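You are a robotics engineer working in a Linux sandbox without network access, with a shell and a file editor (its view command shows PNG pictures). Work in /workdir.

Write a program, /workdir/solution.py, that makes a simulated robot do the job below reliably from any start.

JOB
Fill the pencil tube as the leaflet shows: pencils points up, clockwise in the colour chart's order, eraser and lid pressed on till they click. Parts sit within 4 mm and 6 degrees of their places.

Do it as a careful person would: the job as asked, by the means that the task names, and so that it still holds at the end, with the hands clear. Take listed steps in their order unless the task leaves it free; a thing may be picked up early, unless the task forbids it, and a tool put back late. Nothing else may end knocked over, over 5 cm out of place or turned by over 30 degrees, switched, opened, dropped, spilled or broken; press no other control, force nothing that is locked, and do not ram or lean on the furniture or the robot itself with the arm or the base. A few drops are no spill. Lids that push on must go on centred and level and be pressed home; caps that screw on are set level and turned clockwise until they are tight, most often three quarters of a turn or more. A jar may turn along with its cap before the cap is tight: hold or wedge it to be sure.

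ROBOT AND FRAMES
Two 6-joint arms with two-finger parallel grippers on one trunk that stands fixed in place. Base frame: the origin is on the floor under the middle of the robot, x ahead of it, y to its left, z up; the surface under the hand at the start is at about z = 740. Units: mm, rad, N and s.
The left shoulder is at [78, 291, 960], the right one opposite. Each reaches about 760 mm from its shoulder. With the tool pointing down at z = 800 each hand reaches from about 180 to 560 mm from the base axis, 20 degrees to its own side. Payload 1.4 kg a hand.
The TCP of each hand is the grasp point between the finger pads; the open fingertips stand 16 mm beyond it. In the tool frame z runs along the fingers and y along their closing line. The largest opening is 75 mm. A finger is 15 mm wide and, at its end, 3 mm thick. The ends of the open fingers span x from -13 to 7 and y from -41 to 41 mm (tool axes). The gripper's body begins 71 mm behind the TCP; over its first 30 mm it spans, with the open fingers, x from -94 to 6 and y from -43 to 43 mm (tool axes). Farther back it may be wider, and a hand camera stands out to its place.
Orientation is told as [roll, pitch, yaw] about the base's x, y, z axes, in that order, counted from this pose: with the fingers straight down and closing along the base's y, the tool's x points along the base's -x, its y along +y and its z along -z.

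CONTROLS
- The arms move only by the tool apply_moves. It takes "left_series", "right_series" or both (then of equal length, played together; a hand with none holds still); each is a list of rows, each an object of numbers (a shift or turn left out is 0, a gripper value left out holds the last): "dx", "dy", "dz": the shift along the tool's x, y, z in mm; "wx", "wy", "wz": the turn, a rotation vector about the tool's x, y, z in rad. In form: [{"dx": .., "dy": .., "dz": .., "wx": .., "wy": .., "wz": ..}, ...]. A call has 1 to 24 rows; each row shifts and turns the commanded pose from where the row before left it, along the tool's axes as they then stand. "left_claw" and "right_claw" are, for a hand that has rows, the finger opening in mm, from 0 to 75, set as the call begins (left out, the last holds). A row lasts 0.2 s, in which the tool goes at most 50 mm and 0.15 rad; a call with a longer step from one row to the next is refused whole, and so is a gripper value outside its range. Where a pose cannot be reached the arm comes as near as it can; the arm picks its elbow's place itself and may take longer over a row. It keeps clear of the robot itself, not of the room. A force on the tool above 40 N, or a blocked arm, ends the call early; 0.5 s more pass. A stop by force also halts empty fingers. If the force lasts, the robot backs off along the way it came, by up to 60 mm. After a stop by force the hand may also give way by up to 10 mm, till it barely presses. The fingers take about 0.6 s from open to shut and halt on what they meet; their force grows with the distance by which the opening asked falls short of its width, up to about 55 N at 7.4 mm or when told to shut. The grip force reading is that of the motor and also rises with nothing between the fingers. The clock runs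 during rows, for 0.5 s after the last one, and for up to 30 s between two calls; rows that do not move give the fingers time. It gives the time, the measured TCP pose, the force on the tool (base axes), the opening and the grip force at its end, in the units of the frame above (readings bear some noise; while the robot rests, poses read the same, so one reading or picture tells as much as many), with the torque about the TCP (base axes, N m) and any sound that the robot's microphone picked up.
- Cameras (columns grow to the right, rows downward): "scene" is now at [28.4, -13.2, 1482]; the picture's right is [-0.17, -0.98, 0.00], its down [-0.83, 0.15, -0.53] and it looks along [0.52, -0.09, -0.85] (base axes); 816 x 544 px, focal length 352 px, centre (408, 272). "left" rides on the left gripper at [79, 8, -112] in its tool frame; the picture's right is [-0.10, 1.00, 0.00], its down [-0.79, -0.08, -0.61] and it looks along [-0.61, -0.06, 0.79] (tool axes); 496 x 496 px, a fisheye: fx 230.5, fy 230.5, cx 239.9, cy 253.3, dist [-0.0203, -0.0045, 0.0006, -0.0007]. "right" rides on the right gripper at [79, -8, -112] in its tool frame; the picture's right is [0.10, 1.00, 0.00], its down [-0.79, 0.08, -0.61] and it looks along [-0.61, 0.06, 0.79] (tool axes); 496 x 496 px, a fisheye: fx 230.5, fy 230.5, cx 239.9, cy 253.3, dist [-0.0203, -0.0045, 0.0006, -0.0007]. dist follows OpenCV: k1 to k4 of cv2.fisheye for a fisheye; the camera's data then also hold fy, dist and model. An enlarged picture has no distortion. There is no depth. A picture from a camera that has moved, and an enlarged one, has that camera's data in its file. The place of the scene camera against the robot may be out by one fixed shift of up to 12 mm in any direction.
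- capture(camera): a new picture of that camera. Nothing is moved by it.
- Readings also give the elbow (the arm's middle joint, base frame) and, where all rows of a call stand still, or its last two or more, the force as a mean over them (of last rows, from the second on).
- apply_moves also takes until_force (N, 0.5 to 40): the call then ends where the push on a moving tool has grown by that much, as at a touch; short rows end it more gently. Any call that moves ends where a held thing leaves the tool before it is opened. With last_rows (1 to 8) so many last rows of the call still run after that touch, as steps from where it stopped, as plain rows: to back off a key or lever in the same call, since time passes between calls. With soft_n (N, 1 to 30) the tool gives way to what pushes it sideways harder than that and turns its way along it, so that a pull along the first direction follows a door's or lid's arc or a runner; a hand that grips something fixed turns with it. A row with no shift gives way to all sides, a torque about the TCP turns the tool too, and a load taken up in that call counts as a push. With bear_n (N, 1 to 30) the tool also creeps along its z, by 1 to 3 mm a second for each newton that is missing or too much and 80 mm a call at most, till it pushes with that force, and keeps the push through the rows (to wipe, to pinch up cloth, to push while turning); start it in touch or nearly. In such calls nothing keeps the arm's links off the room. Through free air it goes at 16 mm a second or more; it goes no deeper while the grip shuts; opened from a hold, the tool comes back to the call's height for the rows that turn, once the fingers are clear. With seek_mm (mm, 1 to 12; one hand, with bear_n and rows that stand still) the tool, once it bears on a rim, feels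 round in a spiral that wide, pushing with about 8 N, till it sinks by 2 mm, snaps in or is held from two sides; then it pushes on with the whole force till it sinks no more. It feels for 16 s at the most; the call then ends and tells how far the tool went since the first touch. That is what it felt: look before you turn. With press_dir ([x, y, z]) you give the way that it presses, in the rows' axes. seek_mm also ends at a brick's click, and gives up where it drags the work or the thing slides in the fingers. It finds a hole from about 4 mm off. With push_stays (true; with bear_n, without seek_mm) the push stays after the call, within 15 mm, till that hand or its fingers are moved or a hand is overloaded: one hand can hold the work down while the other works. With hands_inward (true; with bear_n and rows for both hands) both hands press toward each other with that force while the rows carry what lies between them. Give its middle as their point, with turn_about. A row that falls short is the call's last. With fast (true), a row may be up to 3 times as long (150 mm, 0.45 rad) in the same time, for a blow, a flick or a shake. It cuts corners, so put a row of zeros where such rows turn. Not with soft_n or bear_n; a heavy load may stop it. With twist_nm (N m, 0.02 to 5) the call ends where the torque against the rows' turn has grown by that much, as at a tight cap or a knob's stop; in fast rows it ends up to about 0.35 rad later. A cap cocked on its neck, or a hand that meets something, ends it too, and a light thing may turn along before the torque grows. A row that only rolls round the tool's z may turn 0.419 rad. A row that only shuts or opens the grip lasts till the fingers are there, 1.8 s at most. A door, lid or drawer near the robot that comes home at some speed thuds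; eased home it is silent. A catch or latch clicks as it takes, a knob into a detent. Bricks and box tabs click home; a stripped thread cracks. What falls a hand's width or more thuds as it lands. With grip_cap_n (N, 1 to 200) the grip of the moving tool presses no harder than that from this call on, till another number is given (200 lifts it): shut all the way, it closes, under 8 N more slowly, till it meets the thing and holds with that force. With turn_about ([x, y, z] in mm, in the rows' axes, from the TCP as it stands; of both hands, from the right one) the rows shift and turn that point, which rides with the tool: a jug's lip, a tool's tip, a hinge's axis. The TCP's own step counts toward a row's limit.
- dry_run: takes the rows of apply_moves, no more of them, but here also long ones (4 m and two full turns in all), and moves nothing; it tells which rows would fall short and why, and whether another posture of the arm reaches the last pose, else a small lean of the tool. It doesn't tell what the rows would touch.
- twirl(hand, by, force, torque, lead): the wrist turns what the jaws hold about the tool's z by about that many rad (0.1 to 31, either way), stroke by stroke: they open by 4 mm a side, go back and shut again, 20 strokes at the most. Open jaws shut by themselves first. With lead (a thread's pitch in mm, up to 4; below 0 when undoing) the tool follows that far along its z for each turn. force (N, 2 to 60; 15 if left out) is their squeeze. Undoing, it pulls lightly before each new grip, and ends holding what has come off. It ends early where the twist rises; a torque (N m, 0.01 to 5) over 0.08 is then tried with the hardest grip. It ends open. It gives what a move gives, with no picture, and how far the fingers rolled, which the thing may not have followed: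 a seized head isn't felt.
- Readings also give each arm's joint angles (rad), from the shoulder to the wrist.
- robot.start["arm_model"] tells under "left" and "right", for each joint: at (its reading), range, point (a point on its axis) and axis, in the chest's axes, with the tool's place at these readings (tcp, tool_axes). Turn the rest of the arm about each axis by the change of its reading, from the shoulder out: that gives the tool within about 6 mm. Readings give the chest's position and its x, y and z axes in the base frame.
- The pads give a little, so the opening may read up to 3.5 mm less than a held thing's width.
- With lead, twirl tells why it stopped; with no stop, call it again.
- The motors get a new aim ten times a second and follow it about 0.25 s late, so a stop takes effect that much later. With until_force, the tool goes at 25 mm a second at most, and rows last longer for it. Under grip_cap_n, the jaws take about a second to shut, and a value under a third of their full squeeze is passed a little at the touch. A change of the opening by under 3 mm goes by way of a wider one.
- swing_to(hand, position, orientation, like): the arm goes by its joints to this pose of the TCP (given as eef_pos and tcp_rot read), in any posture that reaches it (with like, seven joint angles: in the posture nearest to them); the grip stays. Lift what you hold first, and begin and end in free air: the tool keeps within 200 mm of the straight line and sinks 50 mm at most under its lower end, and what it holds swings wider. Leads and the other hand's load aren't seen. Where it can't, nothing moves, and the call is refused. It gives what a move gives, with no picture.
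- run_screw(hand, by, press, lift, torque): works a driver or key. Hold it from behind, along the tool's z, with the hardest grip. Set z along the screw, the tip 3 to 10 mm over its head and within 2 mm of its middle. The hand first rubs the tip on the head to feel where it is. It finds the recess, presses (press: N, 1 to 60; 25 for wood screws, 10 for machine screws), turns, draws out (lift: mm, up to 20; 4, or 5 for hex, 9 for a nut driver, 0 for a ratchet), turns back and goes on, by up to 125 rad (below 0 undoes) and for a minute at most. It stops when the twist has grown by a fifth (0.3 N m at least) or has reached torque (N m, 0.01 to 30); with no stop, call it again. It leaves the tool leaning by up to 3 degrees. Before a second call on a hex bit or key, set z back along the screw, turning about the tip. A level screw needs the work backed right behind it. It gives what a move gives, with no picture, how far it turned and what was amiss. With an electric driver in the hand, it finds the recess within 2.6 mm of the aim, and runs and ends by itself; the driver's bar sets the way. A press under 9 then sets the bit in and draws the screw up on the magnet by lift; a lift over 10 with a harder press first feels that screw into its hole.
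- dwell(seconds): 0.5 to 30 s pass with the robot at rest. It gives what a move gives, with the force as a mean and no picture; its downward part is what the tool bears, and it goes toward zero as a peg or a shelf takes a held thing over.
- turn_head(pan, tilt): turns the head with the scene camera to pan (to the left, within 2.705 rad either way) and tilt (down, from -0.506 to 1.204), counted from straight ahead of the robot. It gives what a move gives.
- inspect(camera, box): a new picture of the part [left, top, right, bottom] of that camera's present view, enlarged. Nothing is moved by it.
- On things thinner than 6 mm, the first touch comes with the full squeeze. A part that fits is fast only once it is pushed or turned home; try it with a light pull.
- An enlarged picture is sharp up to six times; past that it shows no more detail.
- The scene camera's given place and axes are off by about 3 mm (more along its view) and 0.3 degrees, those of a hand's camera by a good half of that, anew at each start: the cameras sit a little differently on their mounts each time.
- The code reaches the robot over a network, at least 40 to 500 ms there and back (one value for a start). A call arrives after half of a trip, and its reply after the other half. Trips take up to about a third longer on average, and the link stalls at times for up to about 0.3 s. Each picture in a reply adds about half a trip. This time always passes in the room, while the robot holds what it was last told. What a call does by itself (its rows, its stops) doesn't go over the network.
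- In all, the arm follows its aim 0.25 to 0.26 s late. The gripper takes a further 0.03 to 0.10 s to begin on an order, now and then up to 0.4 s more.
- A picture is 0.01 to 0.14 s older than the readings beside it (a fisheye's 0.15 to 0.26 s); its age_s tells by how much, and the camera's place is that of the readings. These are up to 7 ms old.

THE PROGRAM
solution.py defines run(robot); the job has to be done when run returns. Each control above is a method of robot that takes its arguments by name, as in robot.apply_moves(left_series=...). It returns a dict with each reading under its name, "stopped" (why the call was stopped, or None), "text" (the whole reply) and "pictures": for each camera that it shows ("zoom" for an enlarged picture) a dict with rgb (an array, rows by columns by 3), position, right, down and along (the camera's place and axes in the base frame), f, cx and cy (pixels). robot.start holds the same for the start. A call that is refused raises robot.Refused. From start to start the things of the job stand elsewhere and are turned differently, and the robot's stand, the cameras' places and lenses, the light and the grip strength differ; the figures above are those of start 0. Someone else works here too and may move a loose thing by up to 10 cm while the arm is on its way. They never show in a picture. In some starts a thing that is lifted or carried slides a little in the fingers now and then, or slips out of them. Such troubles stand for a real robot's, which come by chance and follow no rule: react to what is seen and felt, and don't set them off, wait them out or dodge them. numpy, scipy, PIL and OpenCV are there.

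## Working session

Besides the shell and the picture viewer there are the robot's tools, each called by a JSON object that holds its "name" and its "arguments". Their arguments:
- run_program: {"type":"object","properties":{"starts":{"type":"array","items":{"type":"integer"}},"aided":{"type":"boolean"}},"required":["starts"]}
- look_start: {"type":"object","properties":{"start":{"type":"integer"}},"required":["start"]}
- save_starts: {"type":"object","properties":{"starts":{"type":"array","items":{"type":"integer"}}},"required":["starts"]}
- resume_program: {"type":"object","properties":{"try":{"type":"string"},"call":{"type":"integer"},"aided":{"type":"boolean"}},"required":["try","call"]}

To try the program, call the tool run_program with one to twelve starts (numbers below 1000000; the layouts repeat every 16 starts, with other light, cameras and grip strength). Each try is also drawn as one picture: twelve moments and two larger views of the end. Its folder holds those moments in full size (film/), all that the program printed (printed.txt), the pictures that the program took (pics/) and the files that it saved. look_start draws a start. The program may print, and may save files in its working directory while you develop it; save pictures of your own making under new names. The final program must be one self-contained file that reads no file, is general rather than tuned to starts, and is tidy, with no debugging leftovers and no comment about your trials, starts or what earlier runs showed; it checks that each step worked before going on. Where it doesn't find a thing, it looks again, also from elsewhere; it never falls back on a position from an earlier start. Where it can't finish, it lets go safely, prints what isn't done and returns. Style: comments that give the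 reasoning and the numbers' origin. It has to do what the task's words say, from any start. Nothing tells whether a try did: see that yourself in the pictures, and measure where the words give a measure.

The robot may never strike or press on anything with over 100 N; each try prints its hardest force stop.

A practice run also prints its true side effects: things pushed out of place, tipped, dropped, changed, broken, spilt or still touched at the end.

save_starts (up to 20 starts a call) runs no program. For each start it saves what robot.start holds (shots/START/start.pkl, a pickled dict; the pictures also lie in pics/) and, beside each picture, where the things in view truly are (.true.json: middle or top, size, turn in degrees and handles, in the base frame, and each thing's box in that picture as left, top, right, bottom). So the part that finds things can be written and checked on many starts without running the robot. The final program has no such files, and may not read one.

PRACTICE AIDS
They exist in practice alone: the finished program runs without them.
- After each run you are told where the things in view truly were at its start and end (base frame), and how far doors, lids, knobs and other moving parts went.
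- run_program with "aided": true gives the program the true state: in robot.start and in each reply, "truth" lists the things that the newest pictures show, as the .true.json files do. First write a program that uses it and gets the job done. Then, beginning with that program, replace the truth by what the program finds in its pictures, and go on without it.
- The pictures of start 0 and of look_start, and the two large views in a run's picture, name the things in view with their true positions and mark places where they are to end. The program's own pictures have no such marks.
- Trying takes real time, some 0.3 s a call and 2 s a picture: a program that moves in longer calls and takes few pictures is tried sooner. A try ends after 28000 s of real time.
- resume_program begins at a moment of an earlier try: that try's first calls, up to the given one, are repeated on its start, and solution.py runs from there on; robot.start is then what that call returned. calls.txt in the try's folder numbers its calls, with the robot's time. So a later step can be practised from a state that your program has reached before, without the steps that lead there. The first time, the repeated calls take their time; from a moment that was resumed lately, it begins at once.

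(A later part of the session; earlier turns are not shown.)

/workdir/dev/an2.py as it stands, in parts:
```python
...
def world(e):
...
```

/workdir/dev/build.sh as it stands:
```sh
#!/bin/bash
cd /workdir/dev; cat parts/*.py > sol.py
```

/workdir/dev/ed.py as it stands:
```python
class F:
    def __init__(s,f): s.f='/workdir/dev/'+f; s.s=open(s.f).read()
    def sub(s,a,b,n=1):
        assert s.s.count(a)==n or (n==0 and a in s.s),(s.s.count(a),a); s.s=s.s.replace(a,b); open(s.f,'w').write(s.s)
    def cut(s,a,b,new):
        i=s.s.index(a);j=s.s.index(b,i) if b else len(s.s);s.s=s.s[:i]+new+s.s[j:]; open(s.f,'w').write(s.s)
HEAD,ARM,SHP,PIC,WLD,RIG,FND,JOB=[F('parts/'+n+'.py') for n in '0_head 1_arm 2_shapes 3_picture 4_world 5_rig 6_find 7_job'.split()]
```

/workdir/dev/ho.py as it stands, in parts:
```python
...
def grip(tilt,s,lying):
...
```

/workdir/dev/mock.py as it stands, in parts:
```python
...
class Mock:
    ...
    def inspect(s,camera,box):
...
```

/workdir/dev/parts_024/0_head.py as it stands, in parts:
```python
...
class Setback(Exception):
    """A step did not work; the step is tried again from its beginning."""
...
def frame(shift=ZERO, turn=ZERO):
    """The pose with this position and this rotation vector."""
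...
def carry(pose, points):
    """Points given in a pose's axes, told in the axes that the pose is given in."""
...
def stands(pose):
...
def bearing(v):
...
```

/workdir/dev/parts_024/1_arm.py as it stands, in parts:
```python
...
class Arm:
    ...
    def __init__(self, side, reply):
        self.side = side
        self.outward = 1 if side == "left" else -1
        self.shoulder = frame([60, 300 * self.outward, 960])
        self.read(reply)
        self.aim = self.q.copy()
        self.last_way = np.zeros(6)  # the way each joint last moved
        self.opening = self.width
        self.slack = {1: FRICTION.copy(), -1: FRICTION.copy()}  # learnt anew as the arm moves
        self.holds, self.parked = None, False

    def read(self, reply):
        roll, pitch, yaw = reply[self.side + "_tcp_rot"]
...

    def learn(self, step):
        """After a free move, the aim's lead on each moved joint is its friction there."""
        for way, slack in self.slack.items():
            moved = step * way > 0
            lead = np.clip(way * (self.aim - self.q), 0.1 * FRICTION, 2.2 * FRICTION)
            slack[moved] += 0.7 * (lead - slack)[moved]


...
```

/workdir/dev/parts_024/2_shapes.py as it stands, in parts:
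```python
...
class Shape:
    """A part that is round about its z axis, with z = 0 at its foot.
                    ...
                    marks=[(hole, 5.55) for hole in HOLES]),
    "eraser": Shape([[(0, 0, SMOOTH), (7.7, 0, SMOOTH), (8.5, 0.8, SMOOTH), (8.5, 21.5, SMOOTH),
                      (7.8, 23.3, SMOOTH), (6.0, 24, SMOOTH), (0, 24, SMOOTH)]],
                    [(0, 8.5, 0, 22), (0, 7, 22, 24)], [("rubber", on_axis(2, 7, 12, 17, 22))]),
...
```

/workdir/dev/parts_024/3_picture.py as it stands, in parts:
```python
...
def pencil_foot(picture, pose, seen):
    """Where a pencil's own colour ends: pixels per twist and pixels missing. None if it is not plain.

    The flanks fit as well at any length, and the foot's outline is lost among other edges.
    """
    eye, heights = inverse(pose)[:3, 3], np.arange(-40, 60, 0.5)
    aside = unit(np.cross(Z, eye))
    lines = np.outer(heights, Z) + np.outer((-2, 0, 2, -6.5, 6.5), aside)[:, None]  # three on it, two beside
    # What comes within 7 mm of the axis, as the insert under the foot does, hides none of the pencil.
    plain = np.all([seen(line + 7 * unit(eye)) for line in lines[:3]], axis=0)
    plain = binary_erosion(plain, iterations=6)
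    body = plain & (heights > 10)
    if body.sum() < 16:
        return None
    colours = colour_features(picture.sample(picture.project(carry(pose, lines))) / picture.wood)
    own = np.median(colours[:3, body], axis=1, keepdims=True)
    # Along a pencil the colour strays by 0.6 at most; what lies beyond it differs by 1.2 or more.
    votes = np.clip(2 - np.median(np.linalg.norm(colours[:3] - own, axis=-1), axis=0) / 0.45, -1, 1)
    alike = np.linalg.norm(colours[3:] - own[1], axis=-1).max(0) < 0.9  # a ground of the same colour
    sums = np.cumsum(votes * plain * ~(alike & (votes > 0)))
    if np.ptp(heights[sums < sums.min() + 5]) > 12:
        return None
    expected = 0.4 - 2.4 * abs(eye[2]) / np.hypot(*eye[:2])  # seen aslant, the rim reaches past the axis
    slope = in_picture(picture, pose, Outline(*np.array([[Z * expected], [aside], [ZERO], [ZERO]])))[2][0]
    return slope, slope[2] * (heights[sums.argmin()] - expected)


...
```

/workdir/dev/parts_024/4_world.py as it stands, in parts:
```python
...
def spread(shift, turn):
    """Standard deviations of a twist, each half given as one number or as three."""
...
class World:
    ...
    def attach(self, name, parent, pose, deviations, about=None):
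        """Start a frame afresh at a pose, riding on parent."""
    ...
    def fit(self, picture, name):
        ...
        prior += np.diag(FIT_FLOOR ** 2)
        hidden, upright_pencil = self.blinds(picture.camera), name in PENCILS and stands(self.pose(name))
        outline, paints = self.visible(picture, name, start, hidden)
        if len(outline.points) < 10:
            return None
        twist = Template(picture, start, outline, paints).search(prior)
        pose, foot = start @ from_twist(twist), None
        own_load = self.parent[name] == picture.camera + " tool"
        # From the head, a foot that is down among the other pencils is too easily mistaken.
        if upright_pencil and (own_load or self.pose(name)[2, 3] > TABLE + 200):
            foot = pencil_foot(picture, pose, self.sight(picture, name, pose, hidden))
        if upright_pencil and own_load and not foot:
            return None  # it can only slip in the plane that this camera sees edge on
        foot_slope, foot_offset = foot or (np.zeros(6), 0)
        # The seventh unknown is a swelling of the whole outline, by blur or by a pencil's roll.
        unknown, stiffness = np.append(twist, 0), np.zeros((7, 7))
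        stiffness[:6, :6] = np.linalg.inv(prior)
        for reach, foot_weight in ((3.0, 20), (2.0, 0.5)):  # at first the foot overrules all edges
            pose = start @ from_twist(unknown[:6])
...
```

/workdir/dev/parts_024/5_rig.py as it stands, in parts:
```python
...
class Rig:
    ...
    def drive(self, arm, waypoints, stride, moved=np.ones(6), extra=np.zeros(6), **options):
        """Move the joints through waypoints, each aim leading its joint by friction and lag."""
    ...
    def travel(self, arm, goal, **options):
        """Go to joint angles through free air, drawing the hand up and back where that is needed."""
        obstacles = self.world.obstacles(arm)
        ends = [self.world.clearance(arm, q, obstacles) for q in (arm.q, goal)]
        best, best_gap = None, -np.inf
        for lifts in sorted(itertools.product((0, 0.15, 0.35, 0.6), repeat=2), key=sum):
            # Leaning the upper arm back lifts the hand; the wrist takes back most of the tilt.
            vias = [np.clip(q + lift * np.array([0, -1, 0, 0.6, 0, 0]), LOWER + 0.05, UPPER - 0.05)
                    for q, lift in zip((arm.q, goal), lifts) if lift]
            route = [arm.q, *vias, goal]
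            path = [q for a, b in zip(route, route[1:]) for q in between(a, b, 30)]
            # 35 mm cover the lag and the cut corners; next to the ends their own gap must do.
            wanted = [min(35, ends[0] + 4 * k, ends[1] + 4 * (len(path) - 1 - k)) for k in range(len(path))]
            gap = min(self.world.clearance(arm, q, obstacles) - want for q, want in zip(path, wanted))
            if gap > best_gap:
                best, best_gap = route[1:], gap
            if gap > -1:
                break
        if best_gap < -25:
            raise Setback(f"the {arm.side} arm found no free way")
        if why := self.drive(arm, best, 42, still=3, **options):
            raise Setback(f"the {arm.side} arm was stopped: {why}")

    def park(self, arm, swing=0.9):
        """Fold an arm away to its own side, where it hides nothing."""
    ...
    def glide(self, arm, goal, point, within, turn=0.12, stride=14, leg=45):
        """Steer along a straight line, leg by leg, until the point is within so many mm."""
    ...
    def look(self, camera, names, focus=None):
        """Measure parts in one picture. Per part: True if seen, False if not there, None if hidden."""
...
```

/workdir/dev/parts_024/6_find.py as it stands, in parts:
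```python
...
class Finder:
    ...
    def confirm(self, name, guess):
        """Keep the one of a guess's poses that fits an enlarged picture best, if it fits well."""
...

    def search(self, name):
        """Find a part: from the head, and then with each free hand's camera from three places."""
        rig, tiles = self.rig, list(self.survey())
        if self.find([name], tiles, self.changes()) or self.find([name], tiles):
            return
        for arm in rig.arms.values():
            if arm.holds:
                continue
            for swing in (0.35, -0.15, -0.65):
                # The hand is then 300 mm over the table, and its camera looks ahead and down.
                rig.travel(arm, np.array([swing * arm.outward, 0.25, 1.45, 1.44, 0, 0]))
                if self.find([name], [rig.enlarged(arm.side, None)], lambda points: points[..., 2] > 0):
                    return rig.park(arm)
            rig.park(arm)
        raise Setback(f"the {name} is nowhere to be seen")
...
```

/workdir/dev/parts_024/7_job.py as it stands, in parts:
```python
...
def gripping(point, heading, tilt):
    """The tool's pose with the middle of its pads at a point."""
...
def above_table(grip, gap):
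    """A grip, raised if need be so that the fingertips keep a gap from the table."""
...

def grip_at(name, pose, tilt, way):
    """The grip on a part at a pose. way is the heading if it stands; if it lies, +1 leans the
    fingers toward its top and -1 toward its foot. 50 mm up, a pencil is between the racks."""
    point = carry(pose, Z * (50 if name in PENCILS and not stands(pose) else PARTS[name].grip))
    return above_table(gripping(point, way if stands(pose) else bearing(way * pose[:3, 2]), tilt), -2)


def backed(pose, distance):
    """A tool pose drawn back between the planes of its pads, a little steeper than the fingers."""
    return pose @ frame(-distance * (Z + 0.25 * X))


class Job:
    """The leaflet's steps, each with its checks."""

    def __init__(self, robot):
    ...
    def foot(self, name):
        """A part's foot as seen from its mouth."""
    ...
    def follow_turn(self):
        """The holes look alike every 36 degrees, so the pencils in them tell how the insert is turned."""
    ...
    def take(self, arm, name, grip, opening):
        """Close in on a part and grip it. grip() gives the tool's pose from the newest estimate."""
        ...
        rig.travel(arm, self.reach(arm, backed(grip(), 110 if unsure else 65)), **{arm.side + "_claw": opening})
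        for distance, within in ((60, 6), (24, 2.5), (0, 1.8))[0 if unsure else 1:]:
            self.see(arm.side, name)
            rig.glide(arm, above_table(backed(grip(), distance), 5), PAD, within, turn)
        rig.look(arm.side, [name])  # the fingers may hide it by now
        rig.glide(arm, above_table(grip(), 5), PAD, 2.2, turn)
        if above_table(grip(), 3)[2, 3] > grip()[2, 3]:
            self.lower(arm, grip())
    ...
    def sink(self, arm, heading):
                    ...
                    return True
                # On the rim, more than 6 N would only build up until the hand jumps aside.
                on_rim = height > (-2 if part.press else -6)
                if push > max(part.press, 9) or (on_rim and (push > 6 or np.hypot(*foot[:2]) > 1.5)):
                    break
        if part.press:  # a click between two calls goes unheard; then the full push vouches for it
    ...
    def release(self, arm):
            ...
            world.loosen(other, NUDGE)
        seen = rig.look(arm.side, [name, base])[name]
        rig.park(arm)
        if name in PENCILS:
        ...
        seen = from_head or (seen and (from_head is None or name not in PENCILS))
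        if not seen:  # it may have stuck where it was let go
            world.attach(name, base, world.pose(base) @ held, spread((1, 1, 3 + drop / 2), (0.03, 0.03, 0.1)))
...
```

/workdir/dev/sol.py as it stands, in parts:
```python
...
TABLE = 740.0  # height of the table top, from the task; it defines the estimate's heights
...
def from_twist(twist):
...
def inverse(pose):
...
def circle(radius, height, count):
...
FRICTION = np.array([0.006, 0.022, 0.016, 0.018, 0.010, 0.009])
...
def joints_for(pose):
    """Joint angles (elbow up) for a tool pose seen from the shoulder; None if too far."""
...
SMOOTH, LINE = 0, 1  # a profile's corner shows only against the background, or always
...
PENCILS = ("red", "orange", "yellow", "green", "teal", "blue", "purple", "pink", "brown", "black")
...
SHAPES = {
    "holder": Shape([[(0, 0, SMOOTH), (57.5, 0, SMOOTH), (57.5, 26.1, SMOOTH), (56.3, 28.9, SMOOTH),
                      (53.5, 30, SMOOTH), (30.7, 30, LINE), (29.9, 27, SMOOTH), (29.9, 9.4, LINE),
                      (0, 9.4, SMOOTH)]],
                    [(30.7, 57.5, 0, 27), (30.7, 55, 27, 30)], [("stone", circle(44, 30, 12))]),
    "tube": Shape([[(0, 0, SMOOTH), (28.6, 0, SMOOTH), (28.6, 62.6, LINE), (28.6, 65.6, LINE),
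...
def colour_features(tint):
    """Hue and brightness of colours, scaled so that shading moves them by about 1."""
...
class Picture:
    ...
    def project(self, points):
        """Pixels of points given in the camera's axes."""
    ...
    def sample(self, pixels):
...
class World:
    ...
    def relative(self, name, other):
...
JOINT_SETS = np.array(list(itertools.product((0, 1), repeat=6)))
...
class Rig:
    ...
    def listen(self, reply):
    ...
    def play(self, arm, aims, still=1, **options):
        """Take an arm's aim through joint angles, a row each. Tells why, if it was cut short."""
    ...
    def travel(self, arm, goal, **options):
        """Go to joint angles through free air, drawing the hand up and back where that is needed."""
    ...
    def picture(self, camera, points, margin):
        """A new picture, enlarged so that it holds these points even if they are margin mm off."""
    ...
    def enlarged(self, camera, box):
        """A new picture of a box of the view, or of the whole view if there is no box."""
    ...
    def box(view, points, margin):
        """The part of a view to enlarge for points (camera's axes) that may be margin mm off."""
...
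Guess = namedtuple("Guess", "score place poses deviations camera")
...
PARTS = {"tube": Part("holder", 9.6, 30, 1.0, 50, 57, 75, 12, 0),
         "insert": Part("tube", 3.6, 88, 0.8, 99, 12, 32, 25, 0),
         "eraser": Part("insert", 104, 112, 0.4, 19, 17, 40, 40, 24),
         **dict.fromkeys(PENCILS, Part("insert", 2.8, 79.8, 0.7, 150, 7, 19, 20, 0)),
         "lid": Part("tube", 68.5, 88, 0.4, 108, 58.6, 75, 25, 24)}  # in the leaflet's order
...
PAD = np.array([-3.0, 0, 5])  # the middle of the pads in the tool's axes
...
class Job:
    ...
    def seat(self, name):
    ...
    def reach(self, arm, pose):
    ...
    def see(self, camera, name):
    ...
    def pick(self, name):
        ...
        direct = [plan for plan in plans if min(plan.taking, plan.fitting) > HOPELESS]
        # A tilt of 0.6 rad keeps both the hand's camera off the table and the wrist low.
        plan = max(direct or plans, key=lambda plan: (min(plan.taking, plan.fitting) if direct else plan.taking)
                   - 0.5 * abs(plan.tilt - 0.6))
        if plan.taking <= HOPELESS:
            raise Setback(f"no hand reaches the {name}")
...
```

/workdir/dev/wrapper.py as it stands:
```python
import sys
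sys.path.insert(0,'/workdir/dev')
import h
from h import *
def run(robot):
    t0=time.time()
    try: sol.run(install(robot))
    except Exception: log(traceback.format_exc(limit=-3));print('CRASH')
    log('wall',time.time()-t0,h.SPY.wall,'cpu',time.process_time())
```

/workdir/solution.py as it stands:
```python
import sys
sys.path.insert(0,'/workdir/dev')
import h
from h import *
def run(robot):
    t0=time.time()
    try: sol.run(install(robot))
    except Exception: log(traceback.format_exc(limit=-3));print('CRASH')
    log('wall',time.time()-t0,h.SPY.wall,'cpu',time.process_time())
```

View /workdir/v/a.jpg

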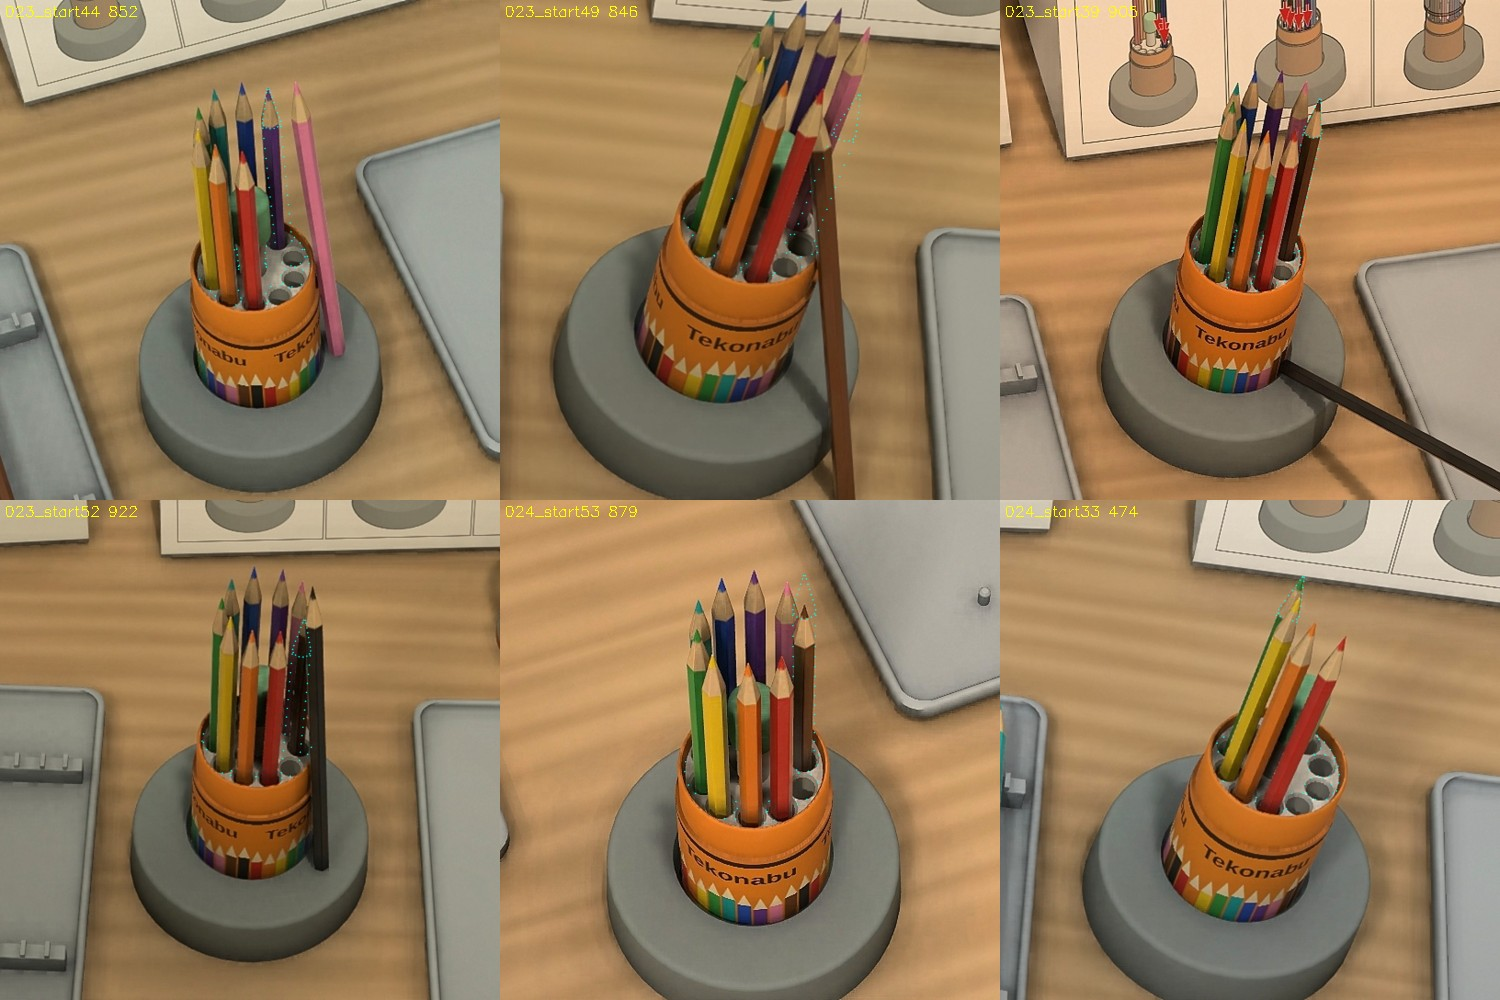

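```bash
cd /workdir/dev; cat > /tmp/e.py <<'E'
from ed import *
# slack
ARM.sub('''        self.slack = {1: FRICTION.copy(), -1: FRICTION.copy()}  # learnt anew as the arm moves
        self.holds, self.parked = None, False
''','''        self.holds, self.parked = None, False
        self.unlearn()
''')
ARM.sub('''    def learn(self, step):''','''    def unlearn(self):
        """Friction changes with the posture: far from where it was learnt, the mean is as good."""
        self.slack = {1: FRICTION.copy(), -1: FRICTION.copy()}

    def learn(self, step):''')
RIG.sub('''        if why := self.drive(arm, best, 42, still=3, **options):''','''        arm.unlearn()
        if why := self.drive(arm, best, 42, still=3, **options):''')
# foot
PIC.sub('''    if np.ptp(heights[sums < sums.min() + 5]) > 12:
        return None
''','''    end = sums.argmin()
    below, above = (colours[:3].take(end + way * np.arange(2, 7), 1, mode="clip").mean(1) for way in (-1, 1))
    # A true end is one sharp step; a shadow on the shaft sets in gently.
    if np.ptp(heights[sums < sums.min() + 5]) > 12 or np.median(np.linalg.norm(above - below, axis=1)) < 1:
        return None
''')
PIC.sub("heights[sums.argmin()] - expected","heights[end] - expected")
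WLD.sub('''        # From the head, a foot that is down among the other pencils is too easily mistaken.
        if upright_pencil and (own_load or self.pose(name)[2, 3] > TABLE + 200):
''','''        # The foot is mistaken once it is in its hole (93 mm up) or, from the head, among the pencils.
        if upright_pencil and self.pose(name)[2, 3] > TABLE + (95 if own_load else 200):
''')
# eraser
SHP.sub('''    "eraser": Shape([[(0, 0, SMOOTH), (7.7, 0, SMOOTH), (8.5, 0.8, SMOOTH), (8.5, 21.5, SMOOTH),
                      (7.8, 23.3, SMOOTH), (6.0, 24, SMOOTH), (0, 24, SMOOTH)]],''','''    "eraser": Shape([[(2.6, 1.5, SMOOTH), (3.8, 0, LINE), (7.7, 0, SMOOTH), (8.5, 0.8, SMOOTH),
                      (8.5, 21.5, SMOOTH), (7.8, 23.3, SMOOTH), (6.0, 24, SMOOTH), (0, 24, SMOOTH)]],''')
FND.sub('''    def search(self, name):''','''    def check_ends(self, name, camera):
        """Only from close by does its hole tell the foot of a lying eraser from its top."""
        pose = self.world.pose(name)
        both = [pose, pose @ frame(Z * SHAPES[name].height, X * np.pi)]
        found = self.confirm(name, Guess(1, pose, both, spread(1.5, 0.03), camera))
        if not found or self.world.pose(name)[:3, 2] @ pose[:3, 2] < 0:
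            raise Setback(f"the {name} does not lie as it seemed to")

    def search(self, name):''')
JOB.sub('''            self.see(arm.side, name)
            rig.glide(arm, above_table(backed(grip(), distance), 5), PAD, within, turn)
''','''            self.see(arm.side, name)
            if name == "eraser" and distance == 0 and not stands(world.pose(name)):
                self.finder.check_ends(name, arm.side)
            rig.glide(arm, above_table(backed(grip(), distance), 5), PAD, within, turn, stride)
''')
JOB.sub('''        for distance, within in ((60, 6), (24, 2.5), (0, 1.8))[0 if unsure else 1:]:''','''        for distance, within, stride in ((60, 6, 14), (24, 2.5, 14), (0, 1.8, 7))[0 if unsure else 1:]:''')
JOB.cut('def grip_at(','def backed(','''def grip_at(name, pose, tilt, way):
    """The grip on a part at a pose.

    way is the heading if the part stands; if it lies, +1 leans the fingers toward its top and
    -1 toward its foot. A lying pencil is taken 50 mm from its foot, between the tray's racks,
    and 4 mm high, which keeps the fingertips 5 mm off the tray's floor.
    """
    if name in PENCILS and not stands(pose):
        point = carry(pose, 50 * Z) + 4 * Z
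    else:
        point = carry(pose, PARTS[name].grip * Z)
    return above_table(gripping(point, way if stands(pose) else bearing(way * pose[:3, 2]), tilt), -2)


''')
JOB.sub('''                # On the rim, more than 6 N would only build up until the hand jumps aside.
                on_rim = height > (-2 if part.press else -6)
                if push > max(part.press, 9) or (on_rim and (push > 6 or np.hypot(*foot[:2]) > 1.5)):
''','''                # On the rim, more push would only build up until the hand jumps aside.
                on_rim = height > (-2 if part.press else -6)
                hopeless = push > (3 if name in PENCILS else 6) or np.hypot(*foot[:2]) > 1.5
                if push > max(part.press, 9) or (on_rim and hopeless):
''')
JOB.cut('''        seen = rig.look(arm.side, [name, base])[name]
''','''        if not seen:''','''        from_hand = rig.look(arm.side, [name, base])[name]
        rig.park(arm)
        if name in PENCILS:  # from above, the hand's camera may have taken a neighbour for it
            world.attach(name, base, world.pose(base) @ seat, leeway)
            self.follow_turn()
        from_head = rig.look("scene", [name, base])[name]
        seen = from_head or (from_hand and (from_head is None or name not in PENCILS))
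''')
E
PYTHONPATH=. python3 /tmp/e.py && ./build.sh && cat mock.py | head -150
```

```text
"""offline stand-in: ideal kinematics + friction, fits from the truth. usage: mock.py starts.. [-e event]"""
import sys,os,glob,json,pickle,time,traceback
sys.path.insert(0,'/workdir/dev')
import h,sol
from h import *
rng=np.random.default_rng(1)
def truths(s):
    T={}
    for k in range(s%16,48,16):
        for f in glob.glob(f'/workdir/shots/{k}/pics/*true.json'):
            for t in json.load(open(f))['things']: T.setdefault(NAMES.get(t['name'],t['name']),t)
    T.update({k:v for k,v in json.load(open('/workdir/dev/extra.json')).get(str(s%16),{}).items() if k not in T})
    P={}
    for n,t in T.items():
        if n in PENCILS:
            a=np.radians(t['yaw']+90);ax=np.array([np.cos(a),np.sin(a),0]);P[n]=along(np.array(t['centre'])+Z*.4-87.5*ax,ax,np.cross(Z,ax))
        elif n in SHAPES: P[n]=frame([*t['centre'][:2],t['foot_top_z'][0]],Z*np.radians(t['yaw']))
    return P
class Mock:
    class Refused(Exception): pass
    def __init__(s,n,events=()):
        s.start=pickle.load(open(f'/workdir/shots/{n}/start.pkl','rb'));s.arms={k:Arm(k,s.start) for k in('left','right')}
        s.views={k:Picture(k,v) for k,v in s.start['pictures'].items()};s.w=World(s.arms,s.views);s.t=0;s.events=list(events);s.gap={};s.n=0
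        P=truths(n);s.missing=[k for k in SHAPES if k not in P]
        for k,p in P.items(): s.w.attach(k,None,p,np.zeros(6))
        s.snapped=set();s.grip={k:None for k in s.arms}
    def put(s,n,parent,pose): s.w.attach(n,parent,pose,np.zeros(6))
    def apply_moves(s,**k):
        r={'stopped':None,'text':''};w=s.w;s.n+=1
        for side,arm in s.arms.items():
            rows=k.get(side+'_series')
            if not rows: continue
            assert 1<=len(rows)<=24
            c=k.get(side+'_claw');other=s.arms['left' if side=='right' else 'right']
            if c is not None:
                assert 0<=c<=75
                if c>0:
                    arm.width=c;n=s.grip[side];s.grip[side]=arm.holds=None
                    if n and s.grip[other.side]!=n:
                        b=PARTS[n].base;T=w.relative(n,b);m=min(HOLES,key=lambda x:np.hypot(*(x-T[:3,3])[:2])) if n in PENCILS else Z*PARTS[n].mouth
                        if np.hypot(*(T[:3,3]-m)[:2])<3 and T[2,3]<m[2]: s.put(n,b,w.pose(b)@frame([*m[:2],PARTS[n].seat],Z*bearing(T[:,0])))
                        else: p=w.pose(n);p=shifted(p,Z*(TABLE-carry(p,SHAPES[n].skin)[:,2].min()));s.put(n,None,p);log('MOCK set down',n,p[:3,3],p[:3,2])
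                elif not s.grip[side]:
                    arm.width=0.;pad=carry(w.pose(side+' tool'),PAD)
                    for n in PARTS:
                        p=carry(inverse(w.pose(n)),pad) if w.knows(n) else [99]*3
                        if np.hypot(*p[:2])<11 and 0<p[2]<SHAPES[n].height and not(n=='tube' and p[2]>80):
                            arm.width=PARTS[n].width-.5;s.grip[side]=arm.holds=n;other.holds=None if other.holds==n else other.holds;s.put(n,side+' tool',w.pose(n))
            cmd=chain(arm.aim)[-1]
            for row in rows:
                tw=np.array([row.get(x,0) for x in('dx','dy','dz','wx','wy','wz')]);assert np.linalg.norm(tw[:3])<=50 and np.linalg.norm(tw[3:])<=.15,tw
                cmd=cmd@from_twist(tw);a=joints_for(cmd);s.t+=.2
                if a is None or room_left(a)<0 or arm.trunk_gap(a)<0: r['row out of reach']=1;arm.aim=arm.q.copy();break
                arm.aim=a;F=FRICTION+.0007*rng.standard_normal(6);arm.q=np.where(abs(a-arm.q)>FRICTION+1e-4,a-np.sign(a-arm.q)*F,arm.q)
                if len(rows)>6:
                    pad=carry(w.pose(side+' tool'),PAD)
                    g=w.clearance(arm,arm.q,w.obstacles(arm,[other.holds]))
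                    if g<8: s.gap[s.n]=min(s.gap.get(s.n,99),round(float(g)))
            n=arm.holds
            if n and PARTS[n].press and n not in s.snapped and w.knows(PARTS[n].base):
                T=w.relative(n,PARTS[n].base)
                if np.hypot(*T[:2,3])<3 and T[2,3]<PARTS[n].seat+.8: r['heard']='snap';s.snapped.add(n)
            for e in list(s.events):
                if e(s,arm,r): s.events.remove(e)
        for side,arm in s.arms.items():
            T=w.pose(side+' tool')@frame(turn=-Y*np.pi)
            r.update({side+'_eef_pos':T[:3,3].tolist(),side+'_tcp_rot':[np.arctan2(T[2,1],T[2,2]),-np.arcsin(T[2,0]),np.arctan2(T[1,0],T[0,0])],side+'_width':arm.width,side+'_joint angles':[0]*7,side+'_force':[0,0,0],side+'_gripper_force':0})
        r['time']=round(s.t,1);return r
    def swing_to(s,hand,position,orientation,like):
        arm=s.arms[hand];T=np.eye(4);T[:3,:3]=Rotation.from_euler('xyz',orientation).as_matrix();T[:3,3]=position
        a=joints_for(inverse(arm.shoulder)@T@frame(turn=Y*np.pi));assert abs(a-arm.aim).max()<.05,(a,arm.aim);arm.aim=a;return s.apply_moves()
    def data(s,camera,T,**k):
        d=dict(s.start['pictures'][camera]);d.update(position=T[:3,3],right=T[:3,0],down=T[:3,1],along=T[:3,2],**k);return d
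    def capture(s,camera): return {'pictures':{camera:s.data(camera,s.w.pose(camera))}}
    def inspect(s,camera,box):
        v=s.views[camera];l,t,r,b=box;assert r>l and b>t and l>=0 and t>=0 and r<=v.size[0] and b<=v.size[1],box
        if v.fisheye is not None: raise_=max(np.hypot(x-v.centre[0],y-v.centre[1]) for x in(l,r) for y in(t,b))>250;assert not raise_,box
        k=min(v.size[0]/(r-l),v.size[1]/(b-t));c=np.array([l+r,t+b])/2
        if v.fisheye is None: return {'pictures':{'zoom':s.data(camera,s.w.pose(camera),f=v.focal*k,cx=(v.centre[0]-c[0])*k+v.size[0]/2,cy=(v.centre[1]-c[1])*k+v.size[1]/2)}}
        u=(np.array([[x,y] for x in(l,r) for y in(t,b)])-v.centre)/v.focal;a=np.linalg.norm(u,axis=1,keepdims=True)+1e-9;u=u*np.tan(a*(1+.022*a*a))/a
        f=496/np.ptp(u,axis=0).max();m=(u.max(0)+u.min(0))/2
        return {'pictures':{'zoom':s.data(camera,s.w.pose(camera),f=f,cx=248-f*m[0],cy=248-f*m[1],model=None)}}
def fit(s,pic,name):
    start=s.relative(name,pic.camera);prior,m=s.doubt(name,pic.camera);prior+=np.diag(FIT_FLOOR**2)
    o,_=s.visible(pic,name,start,s.blinds(pic.camera))
    if len(o.points)<10: return None
    true=M.w.relative(name,pic.camera);tw=twist_of(inverse(start)@true)
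    if name!='insert': tw=twist_of(inverse(start)@true@frame(turn=-Z*bearing((inverse(start)@true)[:,0])))
    else: a=bearing((inverse(start)@true)[:,0]);tw=twist_of(inverse(start)@true@frame(turn=-Z*round(a/.62832)*.62832))
    _,_,S,_=in_picture(pic,start,o);N=S.T@S/(0.6+.08*np.linalg.norm(S[:,:3],axis=1).mean())**2*.5;C=np.linalg.inv(np.linalg.inv(prior)+N);est=C@N@tw
    ok=est@np.linalg.solve(prior,est)<25
    return Fit(name,pic.camera,.8 if ok else .3,.8,len(S),est,C,prior,s.covariance@m.T@np.linalg.inv(prior),start)
def find(s,names,pictures,fresh=None):
    list(pictures)
    for n in names:
        s.world.forget(n)
        if M.w.knows(n) and M.w.parent[n] is None: s.world.attach(n,None,M.w.pose(n),spread(3,.004));s.rig.look('scene',[n])
    return all(s.world.knows(n) for n in names)
def moved(name,d):
    def e(s,arm,r):
        if np.linalg.norm(s.w.pose(arm.side+' tool')[:3,3]-s.w.pose(name)[:3,3])<(260 if name=='holder' else 200) and (name=='holder')==bool(arm.holds):
            s.put(name,None,shifted(s.w.pose(name),np.array(d)));log('MOCK moved',name);return 1
    return e
def drop(name,place,yaw,lying=True,after=6):
    c=[0]
    def e(s,arm,r):
        c[0]+=arm.holds==name
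        if c[0]>after:
            ax=np.array([np.cos(yaw),np.sin(yaw),0]);s.put(name,None,along(np.array([*place,TABLE+SHAPES[name].radius]),ax,np.cross(Z,ax)) if lying else frame([*place,TABLE]))
            s.grip[arm.side]=arm.holds=None;arm.width=0.;r['stopped']='left the tool';arm.aim=arm.q.copy();log('MOCK dropped',name);return 1
    return e
def like(o):
    def f(s,c,p):
        if c!='wood': return o(s,c,p)
        p=carry(s.pose,p);ok=(p[:,0]>300)&(p[:,0]<730)
        for n in M.w.parts:
            if not M.w.parent[n]: ok&=np.linalg.norm(p[:,None,:2]-carry(M.w.pose(n),SHAPES[n].skin)[::4,:2],axis=2).min(1)>(30 if n in PENCILS else 10)
        return ok*1.
    return f
Picture.like=like(Picture.like);Picture.share=lambda *a:0
if __name__=='__main__':
    a=sys.argv[1:];ev=a[a.index('-e')+1] if '-e' in a else '';only=a[a.index('-p')+1].split(',') if '-p' in a else None
    n=int(a[0]);d=f'/workdir/mock/{n}';os.makedirs(d,exist_ok=True);os.chdir(d)
    World.fit=fit;Finder.find=find;h.LIGHT=True
    if only: 
        o=Job.persist;Job.persist=lambda s,k:o(s,k) if k in only or k not in PENCILS else True
    M=Mock(n,eval('['+ev+']'));t=time.time()
    try: sol.run(install(M))
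    except Exception: print(traceback.format_exc(limit=-3))
    print('start',n,'calls',h.SPY.n,'t',round(time.time()-t),'missing',M.missing,'gaps',sorted(M.gap.items(),key=lambda x:x[1])[:4])
```

```bash
cd /workdir/dev; export OMP_NUM_THREADS=1; (timeout 500 python3 mock.py 3 -p red,black -e "drop('eraser',[420,-250],2.5)" & timeout 500 python3 mock.py 9 -p red,black; wait); python3 er.py; awk 'length>110' sol.py | wc -l; awk 'length>120' sol.py
```

```text
138 eraser: the eraser has slid in the fingers
386 The pencil tube is filled and closed.
start 3 calls 386 t 61 missing [] gaps [(26, 8)]
408 The pencil tube is filled and closed.
start 9 calls 408 t 109 missing [] gaps []
183 scene 0.91/36 0.89/48
186 right 0.76/36 0.83/50
189 right 0.75/32 0.90/40
191 right 0.72/48 0.97/32
193 right 0.68/50 0.86/34
183 scene 0.91/36 0.89/48
186 right 0.76/36 0.83/50
189 right 0.75/32 0.90/40
191 right 0.72/48 0.97/32
193 right 0.68/50 0.86/34
14
        return self.enlarged(camera, self.box(self.views[camera], carry(inverse(self.world.pose(camera)), points), margin))
```

```bash
cd /workdir/dev; grep -n "CONFIRM\|MOCK\|PRINT\|== take eraser" ../mock/3/log.txt | head; awk 'length>108{print FILENAME": "FNR": "length": "$0}' parts/*.py
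```

```text
109:108 == take eraser 40
132:MOCK dropped eraser
142:138 PRINT eraser: the eraser has slid in the fingers
154:156 == take eraser 40
159:161 CONFIRM eraser True g1.00 [ 420.  -250.   748.5]
177:MOCK set down eraser [348.7   2.3 740.1] [0. 0. 1.]
184:188 == take eraser 40
399:386 PRINT The pencil tube is filled and closed.
parts/2_shapes.py: 70: 113:         first, last = np.sort(np.clip([(foot - points[:, 2]) / rise, (top - points[:, 2]) / rise], 0, 1), axis=0)
parts/3_picture.py: 48: 110:         """The share of points (camera's axes) whose colour is nearer to this pencil's than to any other's."""
parts/3_picture.py: 79: 112:             self.likenesses[colour] = (255 * np.exp(-0.5 * np.einsum("ijk,ijk->ij", gap, gap))).astype(np.uint8)
parts/3_picture.py: 135: 112:     per_mm = np.stack([picture.project(points + 0.1 * axis) - pixels for axis in pose[:3, :3].T], axis=-1) / 0.1
parts/3_picture.py: 149: 109:     lines = np.outer(heights, Z) + np.outer((-2, 0, 2, -6.5, 6.5), aside)[:, None]  # three on it, two beside
parts/3_picture.py: 163: 109:     below, above = (colours[:3].take(end + way * np.arange(2, 7), 1, mode="clip").mean(1) for way in (-1, 1))
parts/5_rig.py: 143: 111:         step = (step - np.clip(0.15 * step, -0.002, 0.002)) * JOINT_SETS[choice]  # short needs no turning back
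parts/5_rig.py: 169: 111:         self.play(arm, [], still=5 if opening == 0 else 2, grip_cap_n=squeeze, **{arm.side + "_claw": opening})
parts/5_rig.py: 173: 123:         return self.enlarged(camera, self.box(self.views[camera], carry(inverse(self.world.pose(camera)), points), margin))
parts/5_rig.py: 180: 112:             data = self.listen(self.robot.inspect(camera=camera, box=[int(v) for v in box]))["pictures"]["zoom"]
parts/5_rig.py: 188: 113:             arm.q = joints_for(seat @ inverse(self.world.offset[camera] @ from_twist(np.median(mounts, axis=0))))
parts/6_find.py: 81: 109:     deviations = spread((9, 7, 8), (0.04, 0.08, 0.02)) if fresh else spread((0.5, 4, 5), (0.03, 0.004, 0.02))
parts/6_find.py: 98: 112:     here, *sides = colour_features(picture.sample(picture.project(np.array([cone, cone + aside, cone - aside])))
parts/7_job.py: 95: 111:         return (np.hypot(x, y) < 3 and z < (7 if name in PENCILS else 3) and pose[2, 2] > np.cos(np.radians(4))
parts/7_job.py: 256: 110:         focus = np.vstack([carry(world.pose(name), skin[(skin[:, 2] > sunk - 10) & (skin[:, 2] < sunk + 45)]),
parts/7_job.py: 280: 112:         view, shaft = world.relative("insert", "scene"), np.vstack([circle(2, z, 4) for z in range(30, 71, 10)])
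parts/7_job.py: 297: 112:         rig.travel(arm, self.reach(arm, backed(grip(), 110 if unsure else 65)), **{arm.side + "_claw": opening})
parts/7_job.py: 356: 112:         plan = max(direct or plans, key=lambda plan: (min(plan.taking, plan.fitting) if direct else plan.taking)
parts/7_job.py: 481: 110:             world.attach(name, base, world.pose(base) @ held, spread((1, 1, 3 + drop / 2), (0.03, 0.03, 0.1)))
parts/7_job.py: 529: 114:             self.world.attach(name, None, self.world.pose(base) @ frame(self.seat(name)), spread((1, 1, 3), 0.02))
```

```bash
cd /workdir/dev; cat > /tmp/e.py <<'E'
from ed import *
SHP.sub('''        first, last = np.sort(np.clip([(foot - points[:, 2]) / rise, (top - points[:, 2]) / rise], 0, 1), axis=0)
''','''        first, last = np.sort(np.clip((np.array([foot, top]) - points[:, 2]) / rise, 0, 1), axis=0)
''')
PIC.sub('''"""The share of points (camera's axes) whose colour is nearer to this pencil's than to any other's."""''','''"""The share of points (camera's axes) whose colour is more like this pencil's than any other's."""''')
PIC.sub('''            self.likenesses[colour] = (255 * np.exp(-0.5 * np.einsum("ijk,ijk->ij", gap, gap))).astype(np.uint8)
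''','''            squares = np.einsum("ijk,ijk->ij", gap, gap)
            self.likenesses[colour] = (255 * np.exp(-0.5 * squares)).astype(np.uint8)
''')
PIC.sub('''    per_mm = np.stack([picture.project(points + 0.1 * axis) - pixels for axis in pose[:3, :3].T], axis=-1) / 0.1
''','''    per_mm = np.dstack([picture.project(points + 0.1 * axis) - pixels for axis in pose[:3, :3].T]) / 0.1
''')
PIC.sub('''    lines = np.outer(heights, Z) + np.outer((-2, 0, 2, -6.5, 6.5), aside)[:, None]  # three on it, two beside
''','''    # Three lines run on the pencil and two beside it.
    lines = np.outer(heights, Z) + np.outer((-2, 0, 2, -6.5, 6.5), aside)[:, None]
''')
PIC.sub('''    below, above = (colours[:3].take(end + way * np.arange(2, 7), 1, mode="clip").mean(1) for way in (-1, 1))
    # A true end is one sharp step; a shadow on the shaft sets in gently.
''','''    # A true end is one sharp step, while a shadow on the shaft sets in gently.
    below, above = (colours[:3].take(end + way * np.arange(2, 7), 1, mode="clip").mean(1)
                    for way in (-1, 1))
''')
RIG.sub('''        step = (step - np.clip(0.15 * step, -0.002, 0.002)) * JOINT_SETS[choice]  # short needs no turning back
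''','''        # Falling a little short is better than going too far, as turning back scatters more.
        step = (step - np.clip(0.15 * step, -0.002, 0.002)) * JOINT_SETS[choice]
''')
RIG.sub('''        self.play(arm, [], still=5 if opening == 0 else 2, grip_cap_n=squeeze, **{arm.side + "_claw": opening})
''','''        rows = 5 if opening == 0 else 2  # under a cap the fingers take a second to shut
        self.play(arm, [], still=rows, grip_cap_n=squeeze, **{arm.side + "_claw": opening})
''')
RIG.sub('''        return self.enlarged(camera, self.box(self.views[camera], carry(inverse(self.world.pose(camera)), points), margin))
''','''        points = carry(inverse(self.world.pose(camera)), points)
        return self.enlarged(camera, self.box(self.views[camera], points, margin))
''')
RIG.sub('''            data = self.listen(self.robot.inspect(camera=camera, box=[int(v) for v in box]))["pictures"]["zoom"]
''','''            reply = self.robot.inspect(camera=camera, box=[int(v) for v in box])
            data = self.listen(reply)["pictures"]["zoom"]
''')
RIG.sub('''            arm.q = joints_for(seat @ inverse(self.world.offset[camera] @ from_twist(np.median(mounts, axis=0))))
''','''            mount = self.world.offset[camera] @ from_twist(np.median(mounts, axis=0))
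            arm.q = joints_for(seat @ inverse(mount))
''')
FND.sub('''    deviations = spread((9, 7, 8), (0.04, 0.08, 0.02)) if fresh else spread((0.5, 4, 5), (0.03, 0.004, 0.02))
''','''    deviations = (spread((9, 7, 8), (0.04, 0.08, 0.02)) if fresh  # it may lean on something
                  else spread((0.5, 4, 5), (0.03, 0.004, 0.02)))
''')
FND.sub('''    here, *sides = colour_features(picture.sample(picture.project(np.array([cone, cone + aside, cone - aside])))
                                   / picture.wood)
''','''    pixels = picture.project(np.array([cone, cone + aside, cone - aside]))
    here, *sides = colour_features(picture.sample(pixels) / picture.wood)
''')
JOB.sub('''        return (np.hypot(x, y) < 3 and z < (7 if name in PENCILS else 3) and pose[2, 2] > np.cos(np.radians(4))
                and (name in self.pressed or not PARTS[name].press))
''','''        seated = np.hypot(x, y) < 3 and z < (7 if name in PENCILS else 3)
        upright = pose[2, 2] > np.cos(np.radians(4))
        return seated and upright and (name in self.pressed or not PARTS[name].press)
''')
JOB.sub('''        focus = np.vstack([carry(world.pose(name), skin[(skin[:, 2] > sunk - 10) & (skin[:, 2] < sunk + 45)]),
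                           carry(world.pose(base), rim)])
''','''        near_mouth = skin[(skin[:, 2] > sunk - 10) & (skin[:, 2] < sunk + 45)]
        focus = np.vstack([carry(world.pose(name), near_mouth), carry(world.pose(base), rim)])
''')
JOB.sub('''        view, shaft = world.relative("insert", "scene"), np.vstack([circle(2, z, 4) for z in range(30, 71, 10)])
''','''        view = world.relative("insert", "scene")
        shaft = np.vstack([circle(2, z, 4) for z in range(30, 71, 10)])
''')
JOB.sub('''        rig.travel(arm, self.reach(arm, backed(grip(), 110 if unsure else 65)), **{arm.side + "_claw": opening})
''','''        ready = self.reach(arm, backed(grip(), 110 if unsure else 65))
        rig.travel(arm, ready, **{arm.side + "_claw": opening})
''')
JOB.sub('''        # A tilt of 0.6 rad keeps both the hand's camera off the table and the wrist low.
        plan = max(direct or plans, key=lambda plan: (min(plan.taking, plan.fitting) if direct else plan.taking)
                   - 0.5 * abs(plan.tilt - 0.6))
''','''
        def merit(plan):  # a tilt of 0.6 rad keeps both the hand's camera off the table and the wrist low
            return (min(plan.taking, plan.fitting) if direct else plan.taking) - 0.5 * abs(plan.tilt - 0.6)
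        plan = max(direct or plans, key=merit)
''')
JOB.sub('''            world.attach(name, base, world.pose(base) @ held, spread((1, 1, 3 + drop / 2), (0.03, 0.03, 0.1)))
''','''            leeway = spread((1, 1, 3 + drop / 2), (0.03, 0.03, 0.1))
            world.attach(name, base, world.pose(base) @ held, leeway)
''')
JOB.sub('''            self.world.attach(name, None, self.world.pose(base) @ frame(self.seat(name)), spread((1, 1, 3), 0.02))
''','''            seat = self.world.pose(base) @ frame(self.seat(name))
            self.world.attach(name, None, seat, spread((1, 1, 3), 0.02))
''')
E
PYTHONPATH=. python3 /tmp/e.py && ./build.sh; export OMP_NUM_THREADS=1; timeout 500 python3 mock.py 5 -p red,black; python3 -m pyflakes sol.py 2>&1 | head; awk 'length>108' sol.py | wc -l; cp -r parts parts_025; cp wrapper.py ../solution.py
```

```text
318 The pencil tube is filled and closed.
start 5 calls 318 t 34 missing [] gaps [(29, 3), (31, 3)]
python3.13: No module named pyflakes
0
```

```bash
cd /workdir/dev; sed -n 18,45p ../mock/5/log.txt | cut -c1-150
```

```text
26 == fit tube
27 LOOK scene f2080 tube:q0.80/160 d0.0 
27 == take tube 75
28 TRAVEL right t=12.2 to [ 563.  -162.2  898.7] room 1.01 w75.0 
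29 LOOK right f333 tube:q0.80/156 d0.0 
30  sr 6.0 8.6 2.1 -24.1 > 0.1 -0.2 -1.1 r -0 2 -1 
31  sr 6.0 8.7 1.9 -25.2 > 0.5 0.0 -0.7 r 0 6 0 
32 LOOK right f701 tube:q0.80/162 d0.0 
33  sr 2.5 12.9 3.4 -35.5 > 0.7 0.1 -0.0 r 2 -1 0 
34 LOOK right f645 tube:q0.80/156 d0.0 
35  sr 1.8 9.0 2.3 -23.2 > 0.9 0.1 -0.0 r 2 -2 0 
36 LOOK right f607 tube:q0.80/156 d0.0 
37 CLAW right (0, 12) w56.5 grip 0 F[0 0 0] 
38  sr 8.0 0.0 0.0 35.0 > 0.1 0.0 1.2 r 0 -1 -0 
38 == approach 0.7418282224850017
39 TRAVEL right t=19.4 to [ 380.3 -154.7  854.8] room 0.70 w56.5 
40 LOOK right f455 tube:q0.80/126 d0.1 | [  2.3 -11.   62.5] lean [-8 22] sd [2.7 2.4 2.6]
41 LOOK right f585 tube:q0.80/31 d0.0 holder:q0.80/101 d0.1 | [  2.3 -11.   62.5] lean [-8 22] sd [0.3 0.3 0.2]
42  sr 1.5 -5.6 -0.3 -12.8 > -0.5 0.0 -0.7 r 6 -5 -7 
43  sr 1.5 -6.1 -0.2 -13.5 > -0.5 0.3 -0.8 r -1 0 -18 
43 == insert 0.7418282224850017
44 LOOK right f774 tube:q0.80/36 d0.0 holder:q0.80/42 d0.0 | [-0.2 -0.5 37.8] lean [0 0] sd [0.4 0.2 0.4]
45 LOOK scene f2080 tube:q0.80/15 d0.0 holder:q0.80/76 d0.0 | [-0.2 -0.5 37.8] lean [0 0] sd [0.2 0.2 0.3]
46  sr 0.6 -0.5 0.3 -5.3 > 0.3 0.1 -0.6 r 3 -5 -32 
46 == sink 0.7418282224850017
47  sr 0.6 0.3 0.1 -4.0 > -0.6 -0.3 -2.0 r 3 -4 -32 F 0 0 0 push 0 z 31.1 
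48  sr 0.6 -0.6 -0.3 -3.3 > -0.5 -0.2 -0.7 r 1 2 -32 F 0 0 0 push 0 z 28.6 
49  sr 0.6 -0.5 -0.2 -4.0 > -0.4 -0.2 -1.2 r 2 -2 -32 F 0 0 0 push 0 z 25.7 
```

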